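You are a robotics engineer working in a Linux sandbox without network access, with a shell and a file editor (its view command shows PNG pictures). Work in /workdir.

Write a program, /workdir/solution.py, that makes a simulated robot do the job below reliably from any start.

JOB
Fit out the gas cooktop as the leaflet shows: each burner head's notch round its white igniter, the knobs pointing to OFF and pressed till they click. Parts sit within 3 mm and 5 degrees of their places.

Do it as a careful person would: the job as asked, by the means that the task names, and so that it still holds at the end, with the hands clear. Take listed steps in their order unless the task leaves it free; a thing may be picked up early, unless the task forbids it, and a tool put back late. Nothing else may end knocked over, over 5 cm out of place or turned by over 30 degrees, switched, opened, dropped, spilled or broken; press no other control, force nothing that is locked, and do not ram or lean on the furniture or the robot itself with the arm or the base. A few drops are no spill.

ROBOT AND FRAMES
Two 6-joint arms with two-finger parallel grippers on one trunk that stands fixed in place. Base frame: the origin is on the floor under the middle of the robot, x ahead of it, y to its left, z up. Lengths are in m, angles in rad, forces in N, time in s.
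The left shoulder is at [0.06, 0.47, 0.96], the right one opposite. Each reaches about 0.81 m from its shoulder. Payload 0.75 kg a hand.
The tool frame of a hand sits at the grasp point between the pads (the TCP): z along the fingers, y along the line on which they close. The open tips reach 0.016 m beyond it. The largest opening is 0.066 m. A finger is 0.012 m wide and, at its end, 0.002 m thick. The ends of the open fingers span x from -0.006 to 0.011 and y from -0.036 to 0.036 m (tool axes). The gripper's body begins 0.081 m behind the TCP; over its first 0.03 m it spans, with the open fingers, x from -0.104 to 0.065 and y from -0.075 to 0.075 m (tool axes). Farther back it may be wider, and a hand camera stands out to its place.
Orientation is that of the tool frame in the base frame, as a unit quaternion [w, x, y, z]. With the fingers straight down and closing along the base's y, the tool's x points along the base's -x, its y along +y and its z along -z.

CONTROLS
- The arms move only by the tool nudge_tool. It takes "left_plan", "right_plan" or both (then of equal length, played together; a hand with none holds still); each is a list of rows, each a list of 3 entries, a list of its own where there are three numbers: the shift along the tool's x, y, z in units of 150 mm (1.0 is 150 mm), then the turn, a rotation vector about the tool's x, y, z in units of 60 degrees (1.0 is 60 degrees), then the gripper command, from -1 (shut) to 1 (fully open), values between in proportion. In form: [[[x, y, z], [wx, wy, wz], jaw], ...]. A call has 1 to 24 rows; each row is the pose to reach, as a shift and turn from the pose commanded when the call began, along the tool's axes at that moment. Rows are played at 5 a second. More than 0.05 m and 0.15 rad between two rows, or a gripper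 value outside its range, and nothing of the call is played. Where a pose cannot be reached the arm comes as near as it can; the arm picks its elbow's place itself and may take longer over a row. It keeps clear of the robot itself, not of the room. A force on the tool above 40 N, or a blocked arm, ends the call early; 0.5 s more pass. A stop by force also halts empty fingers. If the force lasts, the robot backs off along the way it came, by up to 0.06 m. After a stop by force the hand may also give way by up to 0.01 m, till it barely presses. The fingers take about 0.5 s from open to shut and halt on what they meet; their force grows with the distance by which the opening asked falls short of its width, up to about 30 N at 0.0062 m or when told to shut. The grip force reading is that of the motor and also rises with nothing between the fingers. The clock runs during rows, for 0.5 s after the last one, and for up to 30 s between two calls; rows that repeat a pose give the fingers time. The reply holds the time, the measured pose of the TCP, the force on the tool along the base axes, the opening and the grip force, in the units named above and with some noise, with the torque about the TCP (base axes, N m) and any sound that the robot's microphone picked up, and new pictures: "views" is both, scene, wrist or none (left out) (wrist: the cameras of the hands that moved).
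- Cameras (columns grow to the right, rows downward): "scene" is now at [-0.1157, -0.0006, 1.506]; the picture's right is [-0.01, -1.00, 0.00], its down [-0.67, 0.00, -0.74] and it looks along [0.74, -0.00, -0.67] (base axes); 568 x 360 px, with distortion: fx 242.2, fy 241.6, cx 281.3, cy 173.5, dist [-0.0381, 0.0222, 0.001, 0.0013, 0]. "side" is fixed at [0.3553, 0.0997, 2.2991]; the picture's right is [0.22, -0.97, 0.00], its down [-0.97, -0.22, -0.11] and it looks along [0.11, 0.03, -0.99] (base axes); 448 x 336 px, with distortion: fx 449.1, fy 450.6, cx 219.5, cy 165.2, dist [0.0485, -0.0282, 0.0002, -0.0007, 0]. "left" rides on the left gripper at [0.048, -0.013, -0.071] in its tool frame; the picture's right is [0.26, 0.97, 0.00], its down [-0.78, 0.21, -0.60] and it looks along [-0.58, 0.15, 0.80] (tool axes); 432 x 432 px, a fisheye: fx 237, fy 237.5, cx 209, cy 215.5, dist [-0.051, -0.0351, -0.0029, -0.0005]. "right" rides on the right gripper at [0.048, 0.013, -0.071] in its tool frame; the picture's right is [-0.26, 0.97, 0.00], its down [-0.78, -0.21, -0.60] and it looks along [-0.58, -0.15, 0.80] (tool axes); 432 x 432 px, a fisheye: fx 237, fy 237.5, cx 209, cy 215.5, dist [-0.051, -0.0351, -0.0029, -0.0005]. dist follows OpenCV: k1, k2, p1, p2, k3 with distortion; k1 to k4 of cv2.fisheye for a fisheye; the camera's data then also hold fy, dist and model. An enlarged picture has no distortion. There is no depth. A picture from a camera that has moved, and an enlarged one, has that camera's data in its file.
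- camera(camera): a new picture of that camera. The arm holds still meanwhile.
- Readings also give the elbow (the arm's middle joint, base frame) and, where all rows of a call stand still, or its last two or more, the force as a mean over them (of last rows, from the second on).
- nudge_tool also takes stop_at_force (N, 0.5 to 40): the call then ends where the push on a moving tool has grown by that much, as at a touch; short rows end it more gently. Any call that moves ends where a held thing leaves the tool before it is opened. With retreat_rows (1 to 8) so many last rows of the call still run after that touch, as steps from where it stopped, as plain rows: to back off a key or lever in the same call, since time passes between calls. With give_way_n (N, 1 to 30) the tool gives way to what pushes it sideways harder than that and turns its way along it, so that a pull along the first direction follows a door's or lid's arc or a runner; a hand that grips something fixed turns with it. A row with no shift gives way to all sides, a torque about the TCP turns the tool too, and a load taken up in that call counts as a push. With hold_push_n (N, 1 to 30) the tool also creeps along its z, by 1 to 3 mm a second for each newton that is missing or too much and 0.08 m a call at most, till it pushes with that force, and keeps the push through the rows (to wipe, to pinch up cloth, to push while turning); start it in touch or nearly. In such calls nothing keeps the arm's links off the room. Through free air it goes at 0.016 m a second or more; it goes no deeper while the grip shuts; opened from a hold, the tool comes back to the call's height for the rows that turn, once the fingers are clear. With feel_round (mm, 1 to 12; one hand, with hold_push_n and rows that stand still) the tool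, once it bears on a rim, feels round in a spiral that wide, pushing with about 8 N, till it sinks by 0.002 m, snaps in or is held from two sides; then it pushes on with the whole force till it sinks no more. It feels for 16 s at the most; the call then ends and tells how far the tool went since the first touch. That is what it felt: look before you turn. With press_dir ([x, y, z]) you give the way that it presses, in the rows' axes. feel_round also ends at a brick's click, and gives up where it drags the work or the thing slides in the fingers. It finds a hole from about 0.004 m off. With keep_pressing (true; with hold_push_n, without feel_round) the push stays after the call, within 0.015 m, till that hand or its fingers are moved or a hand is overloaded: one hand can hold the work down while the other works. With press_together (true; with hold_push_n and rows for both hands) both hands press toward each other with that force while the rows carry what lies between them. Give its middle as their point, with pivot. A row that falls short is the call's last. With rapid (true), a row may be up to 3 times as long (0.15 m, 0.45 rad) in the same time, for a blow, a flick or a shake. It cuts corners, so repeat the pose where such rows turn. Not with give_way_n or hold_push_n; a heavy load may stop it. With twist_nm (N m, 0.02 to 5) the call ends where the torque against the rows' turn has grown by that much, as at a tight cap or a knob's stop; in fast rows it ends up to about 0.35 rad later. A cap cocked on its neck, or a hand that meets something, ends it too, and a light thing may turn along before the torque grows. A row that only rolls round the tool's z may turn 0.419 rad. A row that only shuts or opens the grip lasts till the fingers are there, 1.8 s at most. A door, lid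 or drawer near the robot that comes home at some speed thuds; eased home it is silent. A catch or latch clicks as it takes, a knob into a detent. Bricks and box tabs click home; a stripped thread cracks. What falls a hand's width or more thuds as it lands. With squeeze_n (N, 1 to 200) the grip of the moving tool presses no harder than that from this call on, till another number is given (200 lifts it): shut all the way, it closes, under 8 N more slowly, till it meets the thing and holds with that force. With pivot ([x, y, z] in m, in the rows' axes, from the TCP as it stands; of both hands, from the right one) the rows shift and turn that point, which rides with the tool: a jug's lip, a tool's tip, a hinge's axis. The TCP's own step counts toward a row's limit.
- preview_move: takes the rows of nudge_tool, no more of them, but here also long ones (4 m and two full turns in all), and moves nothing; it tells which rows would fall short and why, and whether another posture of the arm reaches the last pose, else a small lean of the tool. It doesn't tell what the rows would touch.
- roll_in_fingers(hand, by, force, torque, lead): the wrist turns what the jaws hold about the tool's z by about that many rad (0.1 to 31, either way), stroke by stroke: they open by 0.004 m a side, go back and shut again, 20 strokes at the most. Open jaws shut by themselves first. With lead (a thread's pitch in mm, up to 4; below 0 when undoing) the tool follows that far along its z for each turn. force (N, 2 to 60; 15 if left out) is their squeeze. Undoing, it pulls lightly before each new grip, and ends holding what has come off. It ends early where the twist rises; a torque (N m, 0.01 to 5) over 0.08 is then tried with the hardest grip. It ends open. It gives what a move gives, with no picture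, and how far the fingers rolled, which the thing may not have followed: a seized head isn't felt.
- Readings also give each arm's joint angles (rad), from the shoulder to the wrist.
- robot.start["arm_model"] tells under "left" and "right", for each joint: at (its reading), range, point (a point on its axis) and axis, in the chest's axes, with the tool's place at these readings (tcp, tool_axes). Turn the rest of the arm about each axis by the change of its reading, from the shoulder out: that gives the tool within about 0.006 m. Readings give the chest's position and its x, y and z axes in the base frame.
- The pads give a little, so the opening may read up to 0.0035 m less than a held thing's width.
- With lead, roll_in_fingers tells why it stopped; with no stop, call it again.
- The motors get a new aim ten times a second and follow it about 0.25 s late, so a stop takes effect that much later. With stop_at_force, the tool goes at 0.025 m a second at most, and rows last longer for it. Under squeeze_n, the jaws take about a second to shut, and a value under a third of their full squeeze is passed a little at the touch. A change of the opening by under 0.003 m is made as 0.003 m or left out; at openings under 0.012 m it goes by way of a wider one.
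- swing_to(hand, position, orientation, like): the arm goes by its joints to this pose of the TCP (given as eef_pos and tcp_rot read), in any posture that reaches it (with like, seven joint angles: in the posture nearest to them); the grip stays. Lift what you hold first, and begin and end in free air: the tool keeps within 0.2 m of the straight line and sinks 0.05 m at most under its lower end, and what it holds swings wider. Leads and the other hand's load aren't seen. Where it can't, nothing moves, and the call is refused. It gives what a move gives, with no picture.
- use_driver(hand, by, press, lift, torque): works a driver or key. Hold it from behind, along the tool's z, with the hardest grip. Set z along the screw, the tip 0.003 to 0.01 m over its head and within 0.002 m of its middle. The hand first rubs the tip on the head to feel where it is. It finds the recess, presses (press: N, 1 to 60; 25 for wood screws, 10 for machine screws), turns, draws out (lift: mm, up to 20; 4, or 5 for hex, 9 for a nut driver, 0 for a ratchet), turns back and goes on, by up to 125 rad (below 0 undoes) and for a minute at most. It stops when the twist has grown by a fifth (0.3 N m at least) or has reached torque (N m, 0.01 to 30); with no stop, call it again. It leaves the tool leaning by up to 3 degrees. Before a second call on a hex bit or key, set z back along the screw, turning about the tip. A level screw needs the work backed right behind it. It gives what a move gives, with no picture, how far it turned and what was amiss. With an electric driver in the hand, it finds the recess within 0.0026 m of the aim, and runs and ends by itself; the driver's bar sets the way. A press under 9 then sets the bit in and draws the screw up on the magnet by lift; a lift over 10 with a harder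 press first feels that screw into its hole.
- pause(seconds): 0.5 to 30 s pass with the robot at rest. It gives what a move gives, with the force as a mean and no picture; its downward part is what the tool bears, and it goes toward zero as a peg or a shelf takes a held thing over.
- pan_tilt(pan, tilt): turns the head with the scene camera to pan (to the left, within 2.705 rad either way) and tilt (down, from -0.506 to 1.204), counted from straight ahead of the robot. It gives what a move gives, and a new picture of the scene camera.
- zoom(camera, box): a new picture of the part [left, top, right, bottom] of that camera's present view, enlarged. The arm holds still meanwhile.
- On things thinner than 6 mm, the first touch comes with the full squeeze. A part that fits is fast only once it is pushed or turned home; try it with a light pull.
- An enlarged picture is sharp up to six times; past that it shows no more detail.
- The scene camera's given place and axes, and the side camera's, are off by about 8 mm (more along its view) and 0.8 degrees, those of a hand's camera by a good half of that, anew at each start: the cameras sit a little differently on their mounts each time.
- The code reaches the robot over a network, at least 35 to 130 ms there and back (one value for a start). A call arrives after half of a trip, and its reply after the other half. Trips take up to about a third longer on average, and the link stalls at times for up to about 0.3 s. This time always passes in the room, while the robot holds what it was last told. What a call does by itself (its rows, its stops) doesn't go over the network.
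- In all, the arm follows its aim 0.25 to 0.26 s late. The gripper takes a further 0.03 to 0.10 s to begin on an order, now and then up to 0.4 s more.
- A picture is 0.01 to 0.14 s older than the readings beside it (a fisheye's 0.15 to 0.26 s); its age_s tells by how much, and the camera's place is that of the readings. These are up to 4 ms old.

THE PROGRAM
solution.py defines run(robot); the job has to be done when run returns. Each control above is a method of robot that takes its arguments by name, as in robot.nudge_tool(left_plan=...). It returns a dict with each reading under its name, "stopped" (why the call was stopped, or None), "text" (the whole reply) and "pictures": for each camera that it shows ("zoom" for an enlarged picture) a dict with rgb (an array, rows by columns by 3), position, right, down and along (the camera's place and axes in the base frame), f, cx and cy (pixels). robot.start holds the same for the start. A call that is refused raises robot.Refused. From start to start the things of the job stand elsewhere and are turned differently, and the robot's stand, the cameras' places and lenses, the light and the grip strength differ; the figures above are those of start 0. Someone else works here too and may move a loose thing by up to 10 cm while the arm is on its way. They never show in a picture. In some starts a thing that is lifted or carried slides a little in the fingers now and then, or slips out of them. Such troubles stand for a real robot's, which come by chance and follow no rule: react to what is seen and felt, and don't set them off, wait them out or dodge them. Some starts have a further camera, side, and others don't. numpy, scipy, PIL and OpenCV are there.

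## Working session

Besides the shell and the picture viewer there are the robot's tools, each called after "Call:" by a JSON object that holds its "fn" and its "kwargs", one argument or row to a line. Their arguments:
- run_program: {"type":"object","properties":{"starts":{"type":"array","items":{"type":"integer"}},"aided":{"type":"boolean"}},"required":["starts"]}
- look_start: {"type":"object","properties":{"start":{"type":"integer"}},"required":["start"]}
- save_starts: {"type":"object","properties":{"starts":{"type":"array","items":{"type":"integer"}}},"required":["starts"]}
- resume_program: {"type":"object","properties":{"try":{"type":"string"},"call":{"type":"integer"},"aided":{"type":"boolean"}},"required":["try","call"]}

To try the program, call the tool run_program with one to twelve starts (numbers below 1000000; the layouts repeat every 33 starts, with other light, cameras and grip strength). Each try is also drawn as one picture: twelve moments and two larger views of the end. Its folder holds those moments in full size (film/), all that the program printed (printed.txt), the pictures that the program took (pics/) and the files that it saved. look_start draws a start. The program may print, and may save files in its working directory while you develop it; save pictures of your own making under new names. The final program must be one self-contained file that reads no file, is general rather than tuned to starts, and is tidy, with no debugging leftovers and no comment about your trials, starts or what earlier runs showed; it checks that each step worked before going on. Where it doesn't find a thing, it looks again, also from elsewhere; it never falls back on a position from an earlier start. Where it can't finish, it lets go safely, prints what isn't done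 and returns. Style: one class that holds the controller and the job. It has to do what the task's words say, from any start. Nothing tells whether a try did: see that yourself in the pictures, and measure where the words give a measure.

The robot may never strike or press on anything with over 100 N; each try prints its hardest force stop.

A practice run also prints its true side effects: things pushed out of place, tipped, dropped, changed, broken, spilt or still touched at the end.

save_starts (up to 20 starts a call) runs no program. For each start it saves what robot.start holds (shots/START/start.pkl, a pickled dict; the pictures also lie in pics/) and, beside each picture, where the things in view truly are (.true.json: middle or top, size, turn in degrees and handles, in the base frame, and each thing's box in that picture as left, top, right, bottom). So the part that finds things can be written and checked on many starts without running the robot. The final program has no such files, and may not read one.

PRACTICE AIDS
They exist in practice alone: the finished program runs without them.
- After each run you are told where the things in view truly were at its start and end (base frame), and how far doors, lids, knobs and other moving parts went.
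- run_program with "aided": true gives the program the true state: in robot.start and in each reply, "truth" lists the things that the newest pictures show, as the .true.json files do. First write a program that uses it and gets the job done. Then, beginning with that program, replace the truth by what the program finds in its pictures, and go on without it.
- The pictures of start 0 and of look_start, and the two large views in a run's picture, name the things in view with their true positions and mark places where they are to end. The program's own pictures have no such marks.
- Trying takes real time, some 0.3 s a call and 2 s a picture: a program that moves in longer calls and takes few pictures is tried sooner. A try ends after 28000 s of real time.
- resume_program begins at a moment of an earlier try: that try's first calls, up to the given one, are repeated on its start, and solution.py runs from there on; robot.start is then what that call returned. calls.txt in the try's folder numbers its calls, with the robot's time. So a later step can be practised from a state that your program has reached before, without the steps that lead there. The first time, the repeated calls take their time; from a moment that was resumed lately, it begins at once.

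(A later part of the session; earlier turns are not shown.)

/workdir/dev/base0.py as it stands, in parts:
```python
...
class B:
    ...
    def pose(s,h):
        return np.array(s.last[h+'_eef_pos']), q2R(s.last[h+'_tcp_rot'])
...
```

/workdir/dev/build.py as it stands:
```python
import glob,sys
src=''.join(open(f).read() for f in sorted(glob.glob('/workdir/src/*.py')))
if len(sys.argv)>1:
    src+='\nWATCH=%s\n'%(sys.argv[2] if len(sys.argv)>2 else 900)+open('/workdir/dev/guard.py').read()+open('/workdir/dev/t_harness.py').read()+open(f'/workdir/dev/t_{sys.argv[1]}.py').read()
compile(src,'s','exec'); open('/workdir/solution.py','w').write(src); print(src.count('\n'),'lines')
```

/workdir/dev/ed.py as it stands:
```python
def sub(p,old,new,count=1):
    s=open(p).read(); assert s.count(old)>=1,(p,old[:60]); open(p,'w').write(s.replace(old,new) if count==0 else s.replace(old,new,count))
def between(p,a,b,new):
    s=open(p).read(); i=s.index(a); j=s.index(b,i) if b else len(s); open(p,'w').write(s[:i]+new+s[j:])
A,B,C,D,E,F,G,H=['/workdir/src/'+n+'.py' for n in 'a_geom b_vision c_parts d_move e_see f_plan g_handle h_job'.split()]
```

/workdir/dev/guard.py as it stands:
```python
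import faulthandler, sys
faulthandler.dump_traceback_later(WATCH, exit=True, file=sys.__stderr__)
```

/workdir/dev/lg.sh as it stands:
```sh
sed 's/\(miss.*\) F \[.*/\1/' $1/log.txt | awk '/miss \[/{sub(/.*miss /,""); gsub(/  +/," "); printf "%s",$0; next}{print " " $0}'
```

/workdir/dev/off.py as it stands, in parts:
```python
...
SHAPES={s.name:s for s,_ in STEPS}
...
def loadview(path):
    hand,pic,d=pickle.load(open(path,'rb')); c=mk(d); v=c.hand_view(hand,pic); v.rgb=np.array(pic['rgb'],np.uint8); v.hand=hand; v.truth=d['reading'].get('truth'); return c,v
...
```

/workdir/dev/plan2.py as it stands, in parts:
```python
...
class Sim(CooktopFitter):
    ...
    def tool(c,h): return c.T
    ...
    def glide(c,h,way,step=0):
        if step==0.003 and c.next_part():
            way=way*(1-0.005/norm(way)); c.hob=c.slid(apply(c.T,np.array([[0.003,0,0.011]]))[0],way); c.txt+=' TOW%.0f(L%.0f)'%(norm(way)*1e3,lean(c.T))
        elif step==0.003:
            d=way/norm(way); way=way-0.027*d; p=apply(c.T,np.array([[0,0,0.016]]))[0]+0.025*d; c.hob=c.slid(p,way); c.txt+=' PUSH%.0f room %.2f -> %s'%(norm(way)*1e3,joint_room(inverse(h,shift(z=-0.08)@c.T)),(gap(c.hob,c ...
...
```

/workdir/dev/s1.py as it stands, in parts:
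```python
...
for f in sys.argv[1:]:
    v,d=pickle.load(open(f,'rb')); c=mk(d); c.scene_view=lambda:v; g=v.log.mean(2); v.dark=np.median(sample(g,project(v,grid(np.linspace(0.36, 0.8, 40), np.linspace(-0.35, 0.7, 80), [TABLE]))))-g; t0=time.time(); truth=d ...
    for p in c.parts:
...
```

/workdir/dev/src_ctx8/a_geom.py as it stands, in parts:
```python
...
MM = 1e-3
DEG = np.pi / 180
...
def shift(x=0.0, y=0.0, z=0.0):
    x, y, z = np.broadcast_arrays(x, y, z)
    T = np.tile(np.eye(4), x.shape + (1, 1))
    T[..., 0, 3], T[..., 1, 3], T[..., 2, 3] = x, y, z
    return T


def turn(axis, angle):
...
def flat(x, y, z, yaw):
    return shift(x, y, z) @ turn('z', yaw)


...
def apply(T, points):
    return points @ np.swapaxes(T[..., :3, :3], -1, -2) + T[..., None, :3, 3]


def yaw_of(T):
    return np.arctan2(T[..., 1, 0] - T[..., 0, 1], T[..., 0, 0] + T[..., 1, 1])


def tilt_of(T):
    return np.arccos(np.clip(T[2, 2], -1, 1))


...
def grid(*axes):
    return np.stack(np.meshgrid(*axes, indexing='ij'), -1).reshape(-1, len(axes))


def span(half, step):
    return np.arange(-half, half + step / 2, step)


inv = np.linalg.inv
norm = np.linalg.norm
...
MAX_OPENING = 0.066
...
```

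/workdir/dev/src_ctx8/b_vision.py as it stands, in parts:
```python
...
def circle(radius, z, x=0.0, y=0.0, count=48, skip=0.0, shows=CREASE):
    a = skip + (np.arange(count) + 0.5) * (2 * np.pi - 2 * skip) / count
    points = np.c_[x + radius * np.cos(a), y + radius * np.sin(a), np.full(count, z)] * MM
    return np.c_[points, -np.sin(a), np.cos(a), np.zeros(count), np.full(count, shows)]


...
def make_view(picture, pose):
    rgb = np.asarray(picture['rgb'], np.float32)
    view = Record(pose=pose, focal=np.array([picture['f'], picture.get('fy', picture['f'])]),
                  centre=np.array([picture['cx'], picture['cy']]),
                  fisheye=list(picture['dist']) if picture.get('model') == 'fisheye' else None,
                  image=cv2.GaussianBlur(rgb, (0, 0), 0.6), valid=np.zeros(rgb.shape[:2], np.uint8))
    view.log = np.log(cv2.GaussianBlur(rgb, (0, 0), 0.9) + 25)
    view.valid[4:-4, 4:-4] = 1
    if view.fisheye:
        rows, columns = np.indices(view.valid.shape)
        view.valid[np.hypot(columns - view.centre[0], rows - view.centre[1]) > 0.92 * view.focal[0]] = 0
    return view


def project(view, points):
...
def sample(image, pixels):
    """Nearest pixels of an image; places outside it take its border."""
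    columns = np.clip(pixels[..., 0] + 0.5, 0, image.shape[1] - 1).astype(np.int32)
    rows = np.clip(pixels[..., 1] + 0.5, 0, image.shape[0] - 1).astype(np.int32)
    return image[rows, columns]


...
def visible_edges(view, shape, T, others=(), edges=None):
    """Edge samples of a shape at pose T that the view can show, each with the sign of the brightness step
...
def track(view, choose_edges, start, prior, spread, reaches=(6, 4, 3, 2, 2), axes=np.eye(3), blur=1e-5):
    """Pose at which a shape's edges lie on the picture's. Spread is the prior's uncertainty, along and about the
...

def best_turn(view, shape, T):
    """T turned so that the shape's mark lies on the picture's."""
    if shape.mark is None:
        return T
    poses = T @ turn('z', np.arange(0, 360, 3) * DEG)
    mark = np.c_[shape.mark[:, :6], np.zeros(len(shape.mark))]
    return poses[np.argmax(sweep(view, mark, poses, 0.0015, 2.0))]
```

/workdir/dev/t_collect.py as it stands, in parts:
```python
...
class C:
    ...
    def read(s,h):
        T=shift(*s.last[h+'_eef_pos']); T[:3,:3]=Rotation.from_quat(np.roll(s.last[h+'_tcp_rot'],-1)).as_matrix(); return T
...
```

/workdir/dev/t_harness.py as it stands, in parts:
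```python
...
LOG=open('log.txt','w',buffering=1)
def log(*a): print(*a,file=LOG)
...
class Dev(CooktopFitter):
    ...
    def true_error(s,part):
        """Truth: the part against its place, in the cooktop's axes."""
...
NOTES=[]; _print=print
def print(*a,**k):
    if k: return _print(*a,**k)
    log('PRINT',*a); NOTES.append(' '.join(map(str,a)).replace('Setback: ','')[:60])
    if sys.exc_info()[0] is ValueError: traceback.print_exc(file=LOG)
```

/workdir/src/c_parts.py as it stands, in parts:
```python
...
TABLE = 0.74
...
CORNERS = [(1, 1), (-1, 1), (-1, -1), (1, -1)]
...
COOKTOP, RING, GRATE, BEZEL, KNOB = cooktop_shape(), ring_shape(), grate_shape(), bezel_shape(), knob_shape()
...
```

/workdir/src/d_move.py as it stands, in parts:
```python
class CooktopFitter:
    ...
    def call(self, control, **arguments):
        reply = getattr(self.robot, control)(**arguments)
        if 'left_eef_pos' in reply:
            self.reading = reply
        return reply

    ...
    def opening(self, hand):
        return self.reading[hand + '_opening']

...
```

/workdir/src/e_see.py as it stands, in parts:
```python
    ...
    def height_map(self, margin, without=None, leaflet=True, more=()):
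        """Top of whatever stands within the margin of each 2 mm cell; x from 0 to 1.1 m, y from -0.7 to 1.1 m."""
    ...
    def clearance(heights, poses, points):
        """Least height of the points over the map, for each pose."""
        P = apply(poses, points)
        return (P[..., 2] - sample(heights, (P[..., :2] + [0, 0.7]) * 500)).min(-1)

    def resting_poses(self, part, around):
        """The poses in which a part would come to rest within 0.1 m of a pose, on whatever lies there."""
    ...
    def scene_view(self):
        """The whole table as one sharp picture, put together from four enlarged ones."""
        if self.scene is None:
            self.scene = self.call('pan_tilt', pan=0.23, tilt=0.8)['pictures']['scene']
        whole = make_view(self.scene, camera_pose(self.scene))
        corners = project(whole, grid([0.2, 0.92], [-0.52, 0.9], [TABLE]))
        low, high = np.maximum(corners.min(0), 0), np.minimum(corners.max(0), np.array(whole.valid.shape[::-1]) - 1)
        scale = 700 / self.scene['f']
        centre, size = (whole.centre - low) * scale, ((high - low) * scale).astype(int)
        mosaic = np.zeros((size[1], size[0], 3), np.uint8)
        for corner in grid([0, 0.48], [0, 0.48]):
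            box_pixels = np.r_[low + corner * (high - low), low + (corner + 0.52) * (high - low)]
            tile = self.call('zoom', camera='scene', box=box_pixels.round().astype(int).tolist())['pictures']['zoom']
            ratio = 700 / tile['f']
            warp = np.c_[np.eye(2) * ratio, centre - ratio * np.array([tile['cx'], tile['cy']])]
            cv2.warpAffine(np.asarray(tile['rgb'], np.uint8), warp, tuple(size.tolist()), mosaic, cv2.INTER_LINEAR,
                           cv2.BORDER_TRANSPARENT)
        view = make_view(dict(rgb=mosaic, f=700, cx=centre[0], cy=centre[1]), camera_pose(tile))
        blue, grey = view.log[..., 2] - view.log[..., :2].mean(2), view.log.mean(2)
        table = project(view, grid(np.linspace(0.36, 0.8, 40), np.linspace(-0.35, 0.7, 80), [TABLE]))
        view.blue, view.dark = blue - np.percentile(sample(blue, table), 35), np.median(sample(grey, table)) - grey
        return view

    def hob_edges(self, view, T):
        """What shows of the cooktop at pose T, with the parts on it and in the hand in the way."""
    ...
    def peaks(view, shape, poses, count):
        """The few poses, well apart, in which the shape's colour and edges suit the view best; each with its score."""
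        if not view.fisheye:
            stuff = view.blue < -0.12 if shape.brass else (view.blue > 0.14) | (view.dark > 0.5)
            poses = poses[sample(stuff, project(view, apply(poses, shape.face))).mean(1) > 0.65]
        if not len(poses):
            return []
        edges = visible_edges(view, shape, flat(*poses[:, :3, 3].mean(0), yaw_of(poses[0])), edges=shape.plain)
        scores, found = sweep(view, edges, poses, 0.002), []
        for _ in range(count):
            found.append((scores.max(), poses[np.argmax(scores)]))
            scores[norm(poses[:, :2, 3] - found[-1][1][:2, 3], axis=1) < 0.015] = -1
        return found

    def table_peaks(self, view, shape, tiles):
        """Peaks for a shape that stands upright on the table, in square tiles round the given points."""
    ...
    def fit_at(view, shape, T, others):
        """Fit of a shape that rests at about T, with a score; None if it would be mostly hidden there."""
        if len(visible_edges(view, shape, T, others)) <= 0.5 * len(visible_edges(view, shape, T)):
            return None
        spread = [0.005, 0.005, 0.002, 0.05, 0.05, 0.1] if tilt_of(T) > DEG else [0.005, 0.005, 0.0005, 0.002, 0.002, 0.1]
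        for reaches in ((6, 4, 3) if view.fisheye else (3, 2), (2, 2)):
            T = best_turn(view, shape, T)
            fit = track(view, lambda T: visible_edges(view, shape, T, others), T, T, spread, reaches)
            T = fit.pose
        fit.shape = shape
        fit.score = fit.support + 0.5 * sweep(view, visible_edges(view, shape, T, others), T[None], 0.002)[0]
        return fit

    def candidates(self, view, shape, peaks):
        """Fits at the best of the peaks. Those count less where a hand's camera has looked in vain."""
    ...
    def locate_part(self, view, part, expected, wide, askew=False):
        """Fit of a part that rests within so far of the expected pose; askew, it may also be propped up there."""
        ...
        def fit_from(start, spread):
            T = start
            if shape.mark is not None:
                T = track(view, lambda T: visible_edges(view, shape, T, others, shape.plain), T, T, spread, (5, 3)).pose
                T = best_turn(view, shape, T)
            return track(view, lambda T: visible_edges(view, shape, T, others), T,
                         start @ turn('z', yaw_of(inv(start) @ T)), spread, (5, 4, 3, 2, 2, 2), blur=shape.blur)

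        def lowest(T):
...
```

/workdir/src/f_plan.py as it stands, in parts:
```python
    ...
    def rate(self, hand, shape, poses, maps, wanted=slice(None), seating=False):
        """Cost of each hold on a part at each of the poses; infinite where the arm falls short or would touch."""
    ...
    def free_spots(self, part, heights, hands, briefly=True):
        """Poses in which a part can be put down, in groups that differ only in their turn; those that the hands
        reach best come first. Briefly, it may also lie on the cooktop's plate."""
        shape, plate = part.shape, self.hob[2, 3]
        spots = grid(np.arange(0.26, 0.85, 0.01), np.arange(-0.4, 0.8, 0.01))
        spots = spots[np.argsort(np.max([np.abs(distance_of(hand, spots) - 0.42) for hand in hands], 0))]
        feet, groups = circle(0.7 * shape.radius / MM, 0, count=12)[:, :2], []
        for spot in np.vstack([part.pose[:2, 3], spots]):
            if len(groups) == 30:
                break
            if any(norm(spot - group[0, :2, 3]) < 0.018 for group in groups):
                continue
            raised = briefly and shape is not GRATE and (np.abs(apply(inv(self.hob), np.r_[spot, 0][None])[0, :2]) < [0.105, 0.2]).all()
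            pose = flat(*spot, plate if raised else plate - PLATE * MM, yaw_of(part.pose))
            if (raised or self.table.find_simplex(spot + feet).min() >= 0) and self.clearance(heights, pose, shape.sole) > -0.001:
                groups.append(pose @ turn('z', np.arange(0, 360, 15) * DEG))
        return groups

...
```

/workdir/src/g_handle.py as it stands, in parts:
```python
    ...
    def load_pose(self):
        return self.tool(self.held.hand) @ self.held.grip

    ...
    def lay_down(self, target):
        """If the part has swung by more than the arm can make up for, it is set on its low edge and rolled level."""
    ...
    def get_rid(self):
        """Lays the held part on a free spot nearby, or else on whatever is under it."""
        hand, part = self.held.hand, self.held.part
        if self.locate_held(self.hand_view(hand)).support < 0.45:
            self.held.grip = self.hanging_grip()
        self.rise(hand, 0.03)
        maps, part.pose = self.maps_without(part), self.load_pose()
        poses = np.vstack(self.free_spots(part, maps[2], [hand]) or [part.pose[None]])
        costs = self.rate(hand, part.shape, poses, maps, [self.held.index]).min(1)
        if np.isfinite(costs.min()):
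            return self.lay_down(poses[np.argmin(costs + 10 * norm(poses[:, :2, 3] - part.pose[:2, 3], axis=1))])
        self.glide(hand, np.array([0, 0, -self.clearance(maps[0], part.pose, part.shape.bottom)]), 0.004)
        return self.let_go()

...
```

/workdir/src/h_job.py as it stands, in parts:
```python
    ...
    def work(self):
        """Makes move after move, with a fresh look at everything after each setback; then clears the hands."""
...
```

Call:
{"fn": "resume_program", "kwargs": {
  "try": "037_start17",
  "call": 255,
  "aided": true
}}

```text
start 17: the program ran to its end; ended at 548 s after 69 calls; force stops 0; side effects: none; picture: runs/038_start17/film.png
truly, at the start (base frame, m): gas cooktop middle [0.623, 0.103, 0.777], turned -90.0 degrees; drip ring middle [0.476, 0.635, 0.747], turned 97.0 degrees; large burner head middle [0.423, -0.083, 0.752], turned -135.0 degrees; large burner cap middle [0.429, 0.176, 0.747], turned -74.0 degrees; burner grate middle [0.79, 0.445, 0.765], turned 178.0 degrees; knob bezel middle [0.457, 0.41, 0.744], turned -86.0 degrees; drip ring middle [0.467, -0.34, 0.747], turned -70.0 degrees; small burner head middle [0.561, 0.521, 0.752], turned 171.0 degrees; small burner cap middle [0.397, 0.096, 0.747], turned -85.0 degrees; burner grate middle [0.722, -0.235, 0.765], turned -174.0 degrees; knob bezel middle [0.459, -0.188, 0.744], turned -59.0 degrees; control knob middle [0.576, 0.391, 0.752], turned -52.0 degrees; control knob middle [0.439, 0.329, 0.752], turned -52.0 degrees
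truly, at the end (base frame, m): gas cooktop middle [0.584, 0.127, 0.777], turned -99.0 degrees; drip ring middle [0.632, 0.238, 0.793], turned -8.0 degrees; large burner head middle [0.63, 0.239, 0.804], turned -99.0 degrees; large burner cap middle [0.629, 0.24, 0.817], turned -125.0 degrees; burner grate middle [0.793, 0.444, 0.765], turned 179.0 degrees; knob bezel middle [0.457, 0.41, 0.744], turned -86.0 degrees; drip ring middle [0.592, 0.007, 0.793], turned 30.0 degrees; small burner head middle [0.405, 0.197, 0.752], turned -14.0 degrees; small burner cap middle [0.547, 0.033, 0.805], turned -120.0 degrees; burner grate middle [0.478, -0.195, 0.77], turned -78.0 degrees; knob bezel middle [0.459, -0.188, 0.744], turned -59.0 degrees; control knob middle [0.576, 0.391, 0.752], turned -52.0 degrees; control knob middle [0.439, 0.329, 0.752], turned -52.0 degrees
['the small burner cap has swung in the fingers', 'Not fitted: small burner cap, grate, grate, bezel, bezel, kn']
```

Call:
{"fn": "resume_program", "kwargs": {
  "try": "037_start4",
  "call": 392,
  "aided": true
}}

```text
start 4: the program ran to its end; ended at 672 s after 15 calls; force stops 0; side effects: none; picture: runs/039_start4/film.png
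truly, at the start (base frame, m): gas cooktop middle [0.583, 0.192, 0.777], turned 91.0 degrees; drip ring middle [0.448, 0.655, 0.747], turned -23.0 degrees; large burner head middle [0.362, -0.035, 0.752], turned -76.0 degrees; large burner cap middle [0.375, 0.272, 0.747], turned -90.0 degrees; burner grate middle [0.67, 0.581, 0.765], turned 79.0 degrees; knob bezel middle [0.329, 0.518, 0.744], turned -84.0 degrees; drip ring middle [0.44, -0.309, 0.747], turned 35.0 degrees; small burner head middle [0.357, 0.364, 0.752], turned 140.0 degrees; small burner cap middle [0.375, 0.048, 0.747], turned -90.0 degrees; burner grate middle [0.684, -0.255, 0.765], turned -112.0 degrees; knob bezel middle [0.417, -0.117, 0.744], turned 110.0 degrees; control knob middle [0.377, 0.179, 0.752], turned -4.0 degrees; control knob middle [0.346, 0.116, 0.752], turned 99.0 degrees
truly, at the end (base frame, m): gas cooktop middle [0.563, 0.202, 0.777], turned 88.0 degrees; drip ring middle [0.54, 0.319, 0.793], turned -88.0 degrees; large burner head middle [0.531, 0.085, 0.804], turned 88.0 degrees; large burner cap middle [0.531, 0.084, 0.817], turned 149.0 degrees; burner grate middle [0.538, 0.32, 0.811], turned -2.0 degrees; knob bezel middle [0.664, 0.244, 0.79], turned -10.0 degrees; drip ring middle [0.532, 0.085, 0.793], turned 132.0 degrees; small burner head middle [0.539, 0.32, 0.804], turned 89.0 degrees; small burner cap middle [0.539, 0.319, 0.817], turned -46.0 degrees; burner grate middle [0.529, 0.085, 0.811], turned 88.0 degrees; knob bezel middle [0.661, 0.153, 0.79], turned 170.0 degrees; control knob middle [0.664, 0.243, 0.807], turned 88.0 degrees; control knob middle [0.661, 0.153, 0.807], turned 88.0 degrees
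['The cooktop is fitted out.']
```

```bash
cd /workdir; sh dev/lg.sh runs/038_start17 | cut -c1-250 | head -60; echo; sh dev/lg.sh runs/039_start4 | cut -c1-200
```

```text
 start 440.8 [0.3027, 0.5922, 1.0512] 335 /workdir/runs/038_start17
 resumed /workdir/runs/037_start17/state_255.pkl 0.0002828427124746124
 257  held [0.2 -0.3 2.0 | 0.2 0.6 1.0] sup 0.11 10 tilt 0.4 op 0.0073
 260  lower [0.4 -2.8 60.7 | -0.2 0.1 -0.4] -> [10.0 -26.4 -0.4 | -1.2 -0.0 -1.6] F [-3.8, -13.0, 4.8]
 262  relax [-12.7, -12.6, 13.8] -> [1.7, -0.6, -7.3] [-0.3 0.1 0.1 | 0.0 0.2 0.0]
 272 FOUND grate (array([789.2, 453.8, 739.5]), 0) [(np.float64(1.44), 789, 454, 739), (np.float64(1.14), 487, -191, 739), (np.float64(0.63), 789, 436, 739), (np.float64(0.61), 484, -179, 740)] TRUE [([0.793, 0.444, 0.765], 0), ([0.478, -0.195, 0.77]
 272 SURVEY [0.4 1.1 0.0 | 0.0 0.0 -0.1] missing []
 === MARK 272 over t 463.6 cpu 16
 275  hob [-0.3 -0.5 0.4 | -0.1 -0.0 0.1] sup 0.92 138
 275  part small burner cap [-6.7 4.8 -1.4 | -0.1 -0.1 0.0] sup 0.79 72
 275 INSPECT small burner cap BAD [-6.9 -4.4 -1.4 | 0.1 -0.1 0.0] TRUE (-50.1 19.4 -12.0 tilt 154 yaw 0)
 277  hob [0.4 0.9 -0.6 | 0.1 0.1 0.0] sup 0.97 111
 277  part large burner cap [0.3 -0.1 -0.0 | -0.1 0.1 -0.0] sup 0.75 66
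 277 INSPECT large burner cap ok [0.3 0.2 -0.0 | -0.2 -0.0 -0.0] TRUE (-0.5 0.4 -0.0 tilt 0 yaw 0)
 279  hob [0.2 -1.2 0.4 | -0.1 0.0 -0.0] sup 0.93 159
 279  part small burner head [-2.9 2.1 2.7 | 0.2 -1.3 -8.9] sup 0.95 18
 279 INSPECT small burner head BAD [3.1 -1.6 2.7 | -0.4 1.2 -8.9] TRUE (-0.3 0.9 0.0 tilt 0 yaw 1)
 281  hob [-0.2 -0.0 0.6 | -0.1 0.0 -0.0] sup 0.93 152
 281  part drip ring [-2.1 0.9 0.1 | -0.0 0.2 -0.0] sup 0.68 100
 281 INSPECT drip ring ok [1.1 2.0 0.1 | 0.2 0.0 -0.0] TRUE (-1.3 0.7 0.0 tilt 0 yaw 0)
 === MARK 281  t 495.1 cpu 17
 PLAN 3 small burner head left lean 40 cost 10.1 seat [593.   15.4 794.4] [595.6  13.4 791.6]
 283  hob [-1.2 0.3 0.5 | -0.1 0.0 0.2] sup 0.93 101
 283  part small burner head [-0.5 1.1 0.0 | 0.0 -0.0 0.0] sup 0.87 12
 283 INSPECT small burner head ok [0.6 -1.0 0.0 | -0.0 0.0 0.0] TRUE (-0.3 0.9 0.0 tilt 0 yaw 1)
 === MARK 283  t 498.0 cpu 17
 PLAN 5 small burner cap left lean 35 cost 7.4 seat [589.   18.4 808.2] [594.5  15.  809.6]
 285  hob [0.1 -0.3 0.5 | -0.1 0.0 -0.1] sup 0.89 118
 285  part small burner cap [-5.2 3.0 -1.4 | -0.1 -0.1 0.0] sup 0.75 68
 285 INSPECT small burner cap BAD [-4.8 -3.7 -1.4 | 0.1 -0.2 0.0] TRUE (-49.2 18.3 -12.0 tilt 154 yaw 0)
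 286  part small burner cap [1.6 -0.9 -1.0 | -0.1 -0.1 0.0] sup 0.77 70
[ 0.3 1. -0.9] 288  part small burner cap [-0.3 0.4 -1.4 | -0.2 -0.2 0.0] sup 0.74 67
[-0.5 1. -1.3] 292  held [-0.4 -0.2 0.3 | -0.0 -2.6 0.0] sup 0.78 49 tilt 2.4 op 0.0492
 292 LIFTED grip vs plan [-5.6 -0.2 -3.0 | 0.2 -2.8 0.1]
 294  held [-0.2 -0.1 0.4 | 0.0 -0.4 -0.1] sup 0.88 56 tilt 0.3 op 0.0492
 294  hob [0.3 0.3 0.6 | -0.1 0.0 -0.0] sup 0.90 76
[-0.5 1.7 -3.2] 296  held [-0.3 -0.0 0.6 | -0.0 -0.4 0.0] sup 0.80 52 tilt 0.1 op 0.0492
 296  hob [0.3 -0.2 0.7 | -0.1 0.1 -0.1] sup 0.93 74
[-1. 1.2 -3.9][-2.2 1.5 -5.8][-1.1 1.1 -3.9][ 0.7 -0.4 1.5] 301  lower [0.7 -0.4 11.5 | 0.0 -0.0 0.0] -> [2.4 -2.4 5.6 | -0.5 -0.6 -0.0] F [2.5, -1.4, 5.7]
 302 INSERT small burner cap False [4.6 2.1 4.1 | 0.6 -1.1 -0.1] TRUE (-49.2 18.3 -12.0 tilt 154 yaw 0)
 303  relax [10.0, -7.3, 7.5] -> [-0.3, 1.3, -1.9] [0.1 -0.1 -0.3 | -0.2 -0.1 0.0]
 306  held [1.0 0.1 -0.4 | -0.1 -3.7 0.3] sup 0.80 53 tilt 4.9 op 0.0488
 306  hob [0.3 0.1 0.8 | -0.1 0.1 -0.0] sup 0.93 72
 PRINT Setback: the small burner cap has swung in the fingers
 308  held [0.2 -0.1 -0.3 | -0.1 -0.5 0.1] sup 0.85 55 tilt 5.6 op 0.0488
[-0.8 0.8 1.1] 313  lower [-0.8 0.8 13.1 | 0.1 0.1 0.1] -> [0.3 -1.8 5.5 | 0.0 -0.4 -0.2] F [-7.3, 7.1, 12.7]
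 314  relax [-7.3, 7.1, 12.7] -> [2.3, -2.4, -0.9] [0.0 -0.1 0.1 | 0.0 -0.0 0.1]
 PRINT Not fitted: small burner cap, grate, grate, bezel, bezel, knob, knob
 END ['(2.0 -0.9 0.0 tilt 0 yaw 0)', '(-1.3 0.7 0.0 tilt 0 yaw 0)', '(-0.1 -0.2 0.0 tilt 0 yaw 0)', '(-215.7 159.1 -52.0 tilt 0 yaw 85)', '(-0.5 0.4 -0.0 tilt 0 yaw 0)', '(-49.2 18.3 -12.0 tilt 154 yaw 0)', '(128.8 227.8 -46.5 tilt 0 yaw 8)', '(-82.3

 start 649.4 [0.6422, 0.1694, 0.8582] 338 /workdir/runs/039_start4
 resumed /workdir/runs/037_start4/state_392.pkl 0.007426977851050864
 403 SURVEY [20.6 -9.4 0.0 | 0.0 0.0 -5.0] missing []
 === MARK 403 over t 669.5 cpu 3
 === MARK 403  t 669.5 cpu 3
 === MARK 403  t 669.5 cpu 3
 PRINT The cooktop is fitted out.
 END ['(-1.1 0.0 0.0 tilt 0 yaw 0)', '(-0.9 1.9 0.0 tilt 0 yaw 0)', '(-0.1 0.0 0.0 tilt 0 yaw 0)', '(0.1 0.9 0.0 tilt 0 yaw 1)', '(-0.8 1.1 -0.0 tilt 0 yaw 0)', '(0.1 2.0 -0.0 tilt 0 yaw 0)', '(1.9 0.
```

View /workdir/runs/038_start17/film.png

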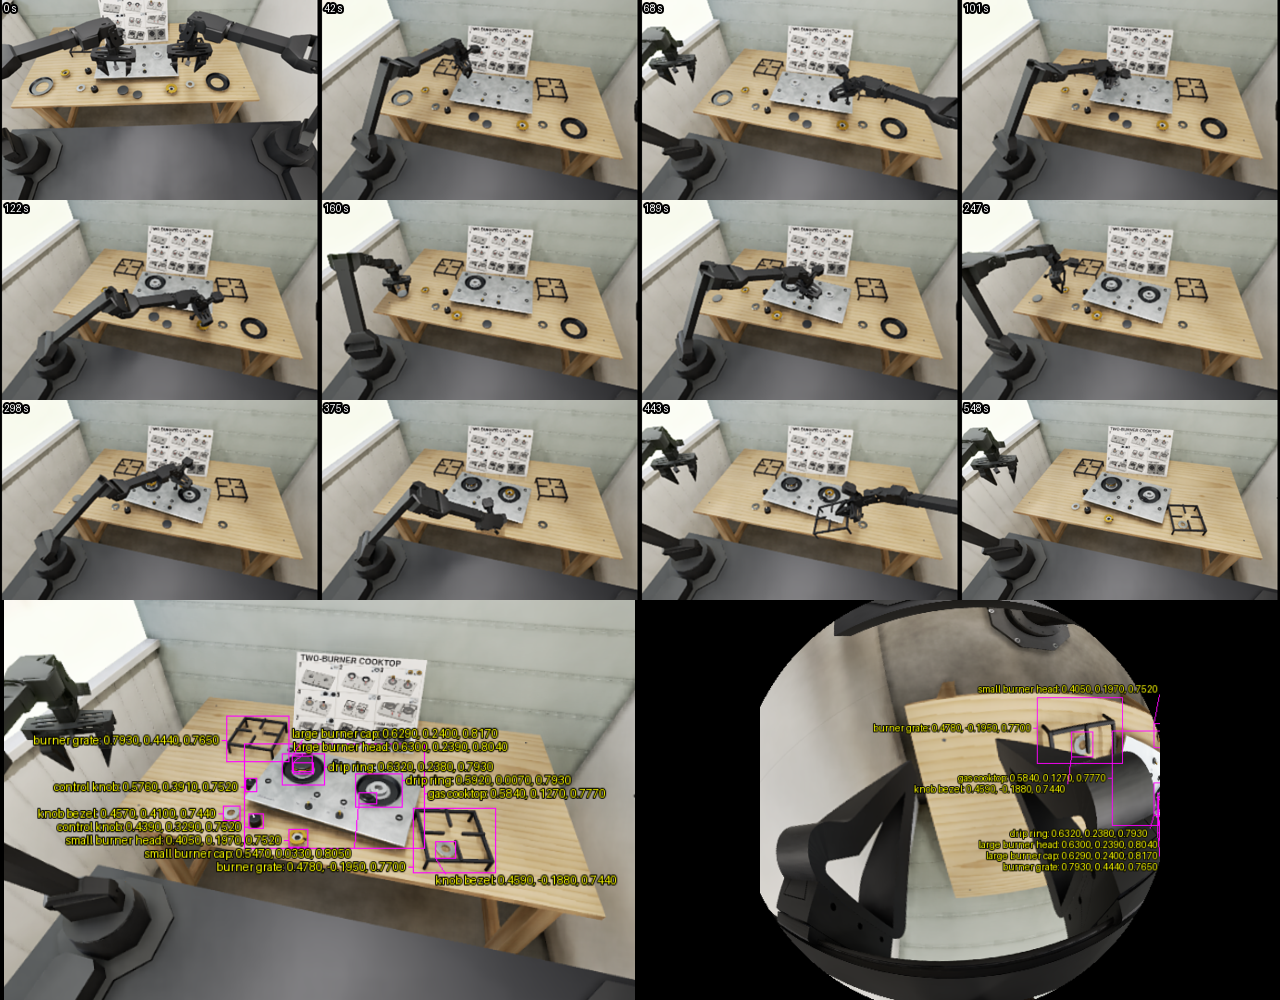

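```bash
cd /workdir; cat > /tmp/v1.py <<'E'
exec(open('/workdir/dev/off.py').read())
import re
S={}
for d in sorted(glob.glob('/workdir/runs/03[678]*')):
    for l in open(d+'/log.txt'):
        m=re.match(r'(\d+)  part (.*) \[(.*) \| .*sup (\S+)',l)
        if not m or float(m[4])<0.6 or not os.path.exists(f'{d}/view_{m[1]}.pkl'): continue
        if int(m[1])%2 and '038' not in d: continue
        c,v=loadview(f'{d}/view_{m[1]}.pkl'); sh=SHAPES[m[2]]
        c0=[(p,p.pose if not p.fitted else c.hob@p.pose) for p in c.parts if p.shape is sh and p.pose is not None]
        if not c0: continue
        T=min(c0,key=lambda a:norm(a[1][:3,3]-v.tool[:3,3]))[1].copy(); T[:3,3]+=np.array([float(x) for x in m[3].split()])*1e-3
        u=project(v,apply(T,sh.face)); ok=sample(v.valid,u)>0
        if ok.sum()<3: continue
        L=sample(v.log,u[ok]); S.setdefault(sh.name.split()[-1],[]).append((np.median(L[:,2]-L[:,:2].mean(1)),np.median(L.mean(1)),d[-11:],m[1]))
for k,a in S.items():
    b=np.array([x[0] for x in a]); g=np.array([x[1] for x in a]); o=np.argsort(b)
    print(k,len(a),'blue',np.percentile(b,[0,5,50,95,100]),'grey',np.percentile(g,[0,5,50,95,100]),[a[i][2:] for i in (o[0],o[1],o[-1])])
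print([(round(float(x[0]),2),x[3]) for x in S['cap'] if '038' in x[2]])
E
timeout 500 python3 /tmp/v1.py
```

```text
ring 42 blue [-0.06 -0.05  0.03  0.1   0.11] grey [3.93 4.08 4.42 5.09 5.23] [('/037_start7', '102'), ('/036_start1', '86'), ('/037_start3', '82')]
head 36 blue [-1.15 -1.1  -1.02 -0.85 -0.69] grey [4.37 4.38 4.71 5.1  5.16] [('/036_start7', '120'), ('/037_start7', '150'), ('/037_start7', '130')]
cap 29 blue [-1.07 -1.04 -0.02  0.04  0.12] grey [3.88 3.92 4.34 4.78 4.81] [('038_start17', '286'), ('038_start17', '275'), ('/036_start4', '138')]
grate 49 blue [-0.07 -0.04  0.01  0.13  0.19] grey [3.54 3.62 3.89 4.23 4.3 ] [('/036_start1', '248'), ('/036_start1', '260'), ('/037_start4', '226')]
knob 20 blue [-0.07 -0.04  0.    0.09  0.09] grey [3.52 3.57 3.7  4.06 4.16] [('/037_start7', '400'), ('/036_start1', '398'), ('/037_start4', '364')]
bezel 23 blue [-0.09 -0.08 -0.04  0.06  0.06] grey [4.46 4.48 5.14 5.36 5.41] [('/037_start7', '350'), ('/037_start7', '370'), ('/037_start4', '296')]
[(-1.07, '275'), (-0.03, '277'), (-1.0, '285'), (-1.07, '286'), (-0.99, '288')]
```

```bash
cd /workdir; cat > /tmp/e3.py <<'E'
exec(open('/workdir/dev/ed.py').read())
sub(B,"""    view.valid[4:-4, 4:-4] = 1
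""","""    view.blue = view.log[..., 2] - view.log[..., :2].mean(2)
    view.brass, view.grey = view.blue < -0.5, view.blue > -0.28
    view.valid[4:-4, 4:-4] = 1
""")
sub(B,"def best_turn(",'''def colour_share(view, shape, poses):
    """Share of a shape's face that does not show in a wrong colour, for each pose."""
    pixels = project(view, apply(poses, shape.face))
    return (sample(view.brass if shape.brass else view.grey, pixels) | (sample(view.valid, pixels) == 0)).mean(-1)


def best_turn(''')
between(E,"        blue, grey = view.log[..., 2]","        return view\n\n    def hob_edges",'''        table = project(view, grid(np.linspace(0.36, 0.8, 40), np.linspace(-0.35, 0.7, 80), [TABLE]))
        light = view.log.mean(2)
        view.blue -= np.percentile(sample(view.blue, table), 35)
        view.brass, view.grey = view.blue < -0.12, (view.blue > 0.14) | (light < np.median(sample(light, table)) - 0.5)
''')
between(E,"        if not view.fisheye:\n            stuff","        if not len(poses):","""        poses = poses[sample(view.valid, project(view, poses[:, :3, 3])) > 0]
        poses = poses[colour_share(view, shape, poses) > 0.65]
""")
sub(E,"""            return track(view, lambda T: visible_edges(view, shape, T, others), T,
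                         start @ turn('z', yaw_of(inv(start) @ T)), spread, (5, 4, 3, 2, 2, 2), blur=shape.blur)
""","""            fit = track(view, lambda T: visible_edges(view, shape, T, others), T,
                        start @ turn('z', yaw_of(inv(start) @ T)), spread, (5, 4, 3, 2, 2, 2), blur=shape.blur)
            fit.support *= colour_share(view, shape, fit.pose) > 0.5
            return fit
""")
# free spots: whole footprint
sub(F,"""        feet, groups = circle(0.7 * shape.radius / MM, 0, count=12)[:, :2], []
""","""        feet, groups = circle(0.7 * shape.radius / MM, 0, count=12)[:, :2], []
        footprint = grid(span(0.082, 0.0164), span(0.082, 0.0164), [0.0]) if shape is GRATE else shape.sole
""")
sub(F,"""            if (raised or self.table.find_simplex(spot + feet).min() >= 0) and self.clearance(heights, pose, shape.sole) > -0.001:
                groups.append(pose @ turn('z', np.arange(0, 360, 15) * DEG))
""","""            if raised or self.table.find_simplex(spot + feet).min() >= 0:
                poses = pose @ turn('z', np.arange(0, 360, 15) * DEG)
                poses = poses[self.clearance(heights, poses, footprint) > -0.001]
                groups += [poses] * (len(poses) > 0)
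""")
between(G,"        poses = np.vstack(self.free_spots(part, maps[2], [hand]) or","        self.glide(hand, np.array([0, 0, -self.clearance(maps[0]","""        for margin in (0.03, 0.018, 0.009):
            poses = np.vstack(self.free_spots(part, self.height_map(margin), [hand]) or [np.zeros((0, 4, 4))])
            costs = self.rate(hand, part.shape, poses, maps, [self.held.index]).min(1)
            if np.isfinite(costs).any():
                return self.lay_down(poses[np.argmin(costs + 10 * norm(poses[:, :2, 3] - part.pose[:2, 3], axis=1))])
""")
sub('/workdir/dev/s1.py',"v.dark=np.median(sample(g,project(v,grid(np.linspace(0.36, 0.8, 40), np.linspace(-0.35, 0.7, 80), [TABLE]))))-g;","v.brass=v.blue<-0.12; v.grey=(v.blue>0.14)|(np.median(sample(g,project(v,grid(np.linspace(0.36, 0.8, 40), np.linspace(-0.35, 0.7, 80), [TABLE]))))-g>0.5);")
E
python3 /tmp/e3.py; cat > /tmp/v1.py <<'E'
exec(open('/workdir/dev/off.py').read())
c,v=loadview('/workdir/runs/038_start17/view_275.pkl'); p=c.parts[5]; print(c.locate_part(v,p,c.hob@p.place,0.009,True).support)
c,v=loadview('/workdir/runs/038_start17/view_257.pkl'); c.hand_view=lambda h:v; c.rise=lambda *a:0
c.lay_down=lambda T:print('lay',T[:3,3],yaw_of(T)/DEG); t0=time.time(); c.get_rid(); print(time.time()-t0)
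v.rgb=v.rgb; T=v.tool@c.held.grip; print(T[:3,3],apply(T,np.array([[0,0,0.0255]])),tilt_of(T)/DEG)
# hand camera search on a few views
for f,i in (('037_start12/view_302',8),('038_start17/view_281',5),('037_start17/view_269',7),('037_start17/view_109',1)):
    c,v=loadview(f'/workdir/runs/{f}.pkl'); p=c.parts[i]; c.held=None; p.fitted=False; p.pose=None; p.last=None; around=flat(*(v.tool@shift(z=0.1))[:3,3],0); t0=time.time()
    peaks = c.table_peaks(v, p.shape, around[:2, 3] + 0.06 * np.array(CORNERS)); peaks += c.peaks(v, p.shape, c.resting_poses(p, around), 7)
    print(f,p.shape.name,[(round(float(x.score),2),*(x.pose[:3,3]*1e3).round().astype(int).tolist()) for x in sorted(c.candidates(v,p.shape,peaks),key=lambda x:-x.score)][:4],[t['centre'] for t in v.truth if p.shape.name in t['name']],round(time.time()-t0))
E
timeout 300 python3 /tmp/v1.py; LOSE=2 timeout 200 python3 dev/s1.py runs/037_start{12,17}/scene_7.pkl 2>&1 | cut -c1-330;  timeout 200 python3 dev/plan2.py 4 5 16 17 18 | grep -c " X"
```

```text
0.3456757258462619
lay [ 0.59 -0.24  0.74] -30.155065471844296
0.7642056941986084
[ 0.38 -0.03  0.82] [[ 0.38 -0.01  0.84]] 32.00164521619446
037_start12/view_302 bezel [(0.96, 446, 456, 742), (0.54, 439, 429, 777), (0.52, 454, 423, 741), (0.42, 456, 443, 786)] [[0.44, 0.453, 0.744], [0.517, -0.162, 0.744]] 1
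038_start17/view_281 small burner cap [(0.71, 585, 51, 812), (0.68, 572, 45, 814), (0.68, 557, 9, 815), (0.64, 590, 19, 817)] [[0.547, 0.033, 0.805]] 1
037_start17/view_269 grate [(0.48, 710, 377, 739), (0.41, 754, 381, 761), (0.35, 611, 365, 776), (0.33, 705, 360, 739)] [[0.793, 0.444, 0.765], [0.342, -0.05, 0.026]] 8
037_start17/view_109 drip ring [(0.66, 485, -341, 740), (0.5, 504, -381, 740), (0.41, 483, -359, 739), (0.35, 492, -371, 740)] [[0.632, 0.238, 0.793], [0.47, -0.341, 0.766]] 2
037_start12/scene_7.pkl 22s ring 14 1.29/0.63 | ring 15 1.15/0.63 | head 14 1.34/1.02 | head 14 1.32/0.91 | cap 12 1.41/0.75 | cap 13 1.39/0.85 | grat 15 1.49/0.66 | grat 14 1.48/0.66 | beze 14 1.40/0.92 | beze 14 1.18/0.92 | knob 13 1.49/0.93 | knob 14 1.49/0.93
037_start17/scene_7.pkl 30s ring 5 1.21/0.61 | ring 9 1.12/0.61 | head 8 1.28/0.88 | head 6 1.20/0.90 | cap 8 1.39/0.71 | cap 8 1.38/0.83 | grat 7 1.43/0.53 | grat 10 1.41/0.53 | beze 7 1.24/0.76 | beze 9 1.14/0.76 | knob 8 1.47/0.93 | knob 8 1.46/0.93
0
```

```bash
cd /workdir; cat > dev/t_d.py <<'E'
class Stress(Dev):
    rng=None; dropping=False; drops=0; skipped=()
    def carry(s,target):
        if s.rng is None: s.rng=np.random.default_rng(int(abs(s.hob_home[0,3])*1e6)+SEED)
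        s.dropping=s.drops<DROPS and s.rng.random()<CHANCE
        Dev.carry(s,target)
    def play(s,hand,poses,opening=None,**o):
        if not s.dropping: return Dev.play(s,hand,poses,opening,**o)
        s.dropping=False; s.drops+=1; k=int(s.rng.integers(3,len(poses))); part=s.held.part
        Dev.play(s,hand,poses[:k]); T=s.load_pose()
        Dev.play(s,hand,poses[k:k+2],min(s.opening(hand)+0.004,MAX_OPENING),squeeze_n=200); s.call('pause',seconds=1.0)
        s.dropped=part; log(s.n,'DROP',part.shape.name,k,len(poses),T[:3,3]*1e3); raise RuntimeError('dev drop %d'%s.drops)
    dropped=None
    def still_holding(s):
        r=Dev.still_holding(s); log(s.n,'STILL',r,s.opening(s.held.hand)); return r
    def survey(s):
        Dev.survey(s); p=s.dropped; s.dropped=None
        if p is not None:
            ts=[t for t in s.truth if p.shape.name in t['name'] and not (p.shape.name=='knob' and 'bezel' in t['name'])]
            log(s.n,'LANDED',[(t['centre'],t['tilt']) for t in ts])
            if any(t['tilt']>60 or t['centre'][2]<0.7 for t in ts):
                for q in s.parts:
                    if q is p or (p.shape.brass and q.shape.name==p.shape.name.replace('head','cap')):
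                        q.fitted,q.pose=True,q.place; s.skipped+=(id(q),); log('SKIPPED',q.shape.name)
    def inspect(s,hand,part,goal):
        if id(part) in s.skipped: part.fitted,part.pose=True,goal; return True
        return Dev.inspect(s,hand,part,goal)
SEED,DROPS,CHANCE=1,5,0.3
def run(robot):
    s=Stress(robot)
    try:
        s.work()
        s.scene_view(); log('END',[s.true_error(p) for p in s.parts])
    except Exception as e: traceback.print_exc(file=LOG); NOTES.append('EXC '+repr(e)[:80])
    _print(NOTES)
E
python3 dev/build.py d 5000
```

```text
1824 lines
```

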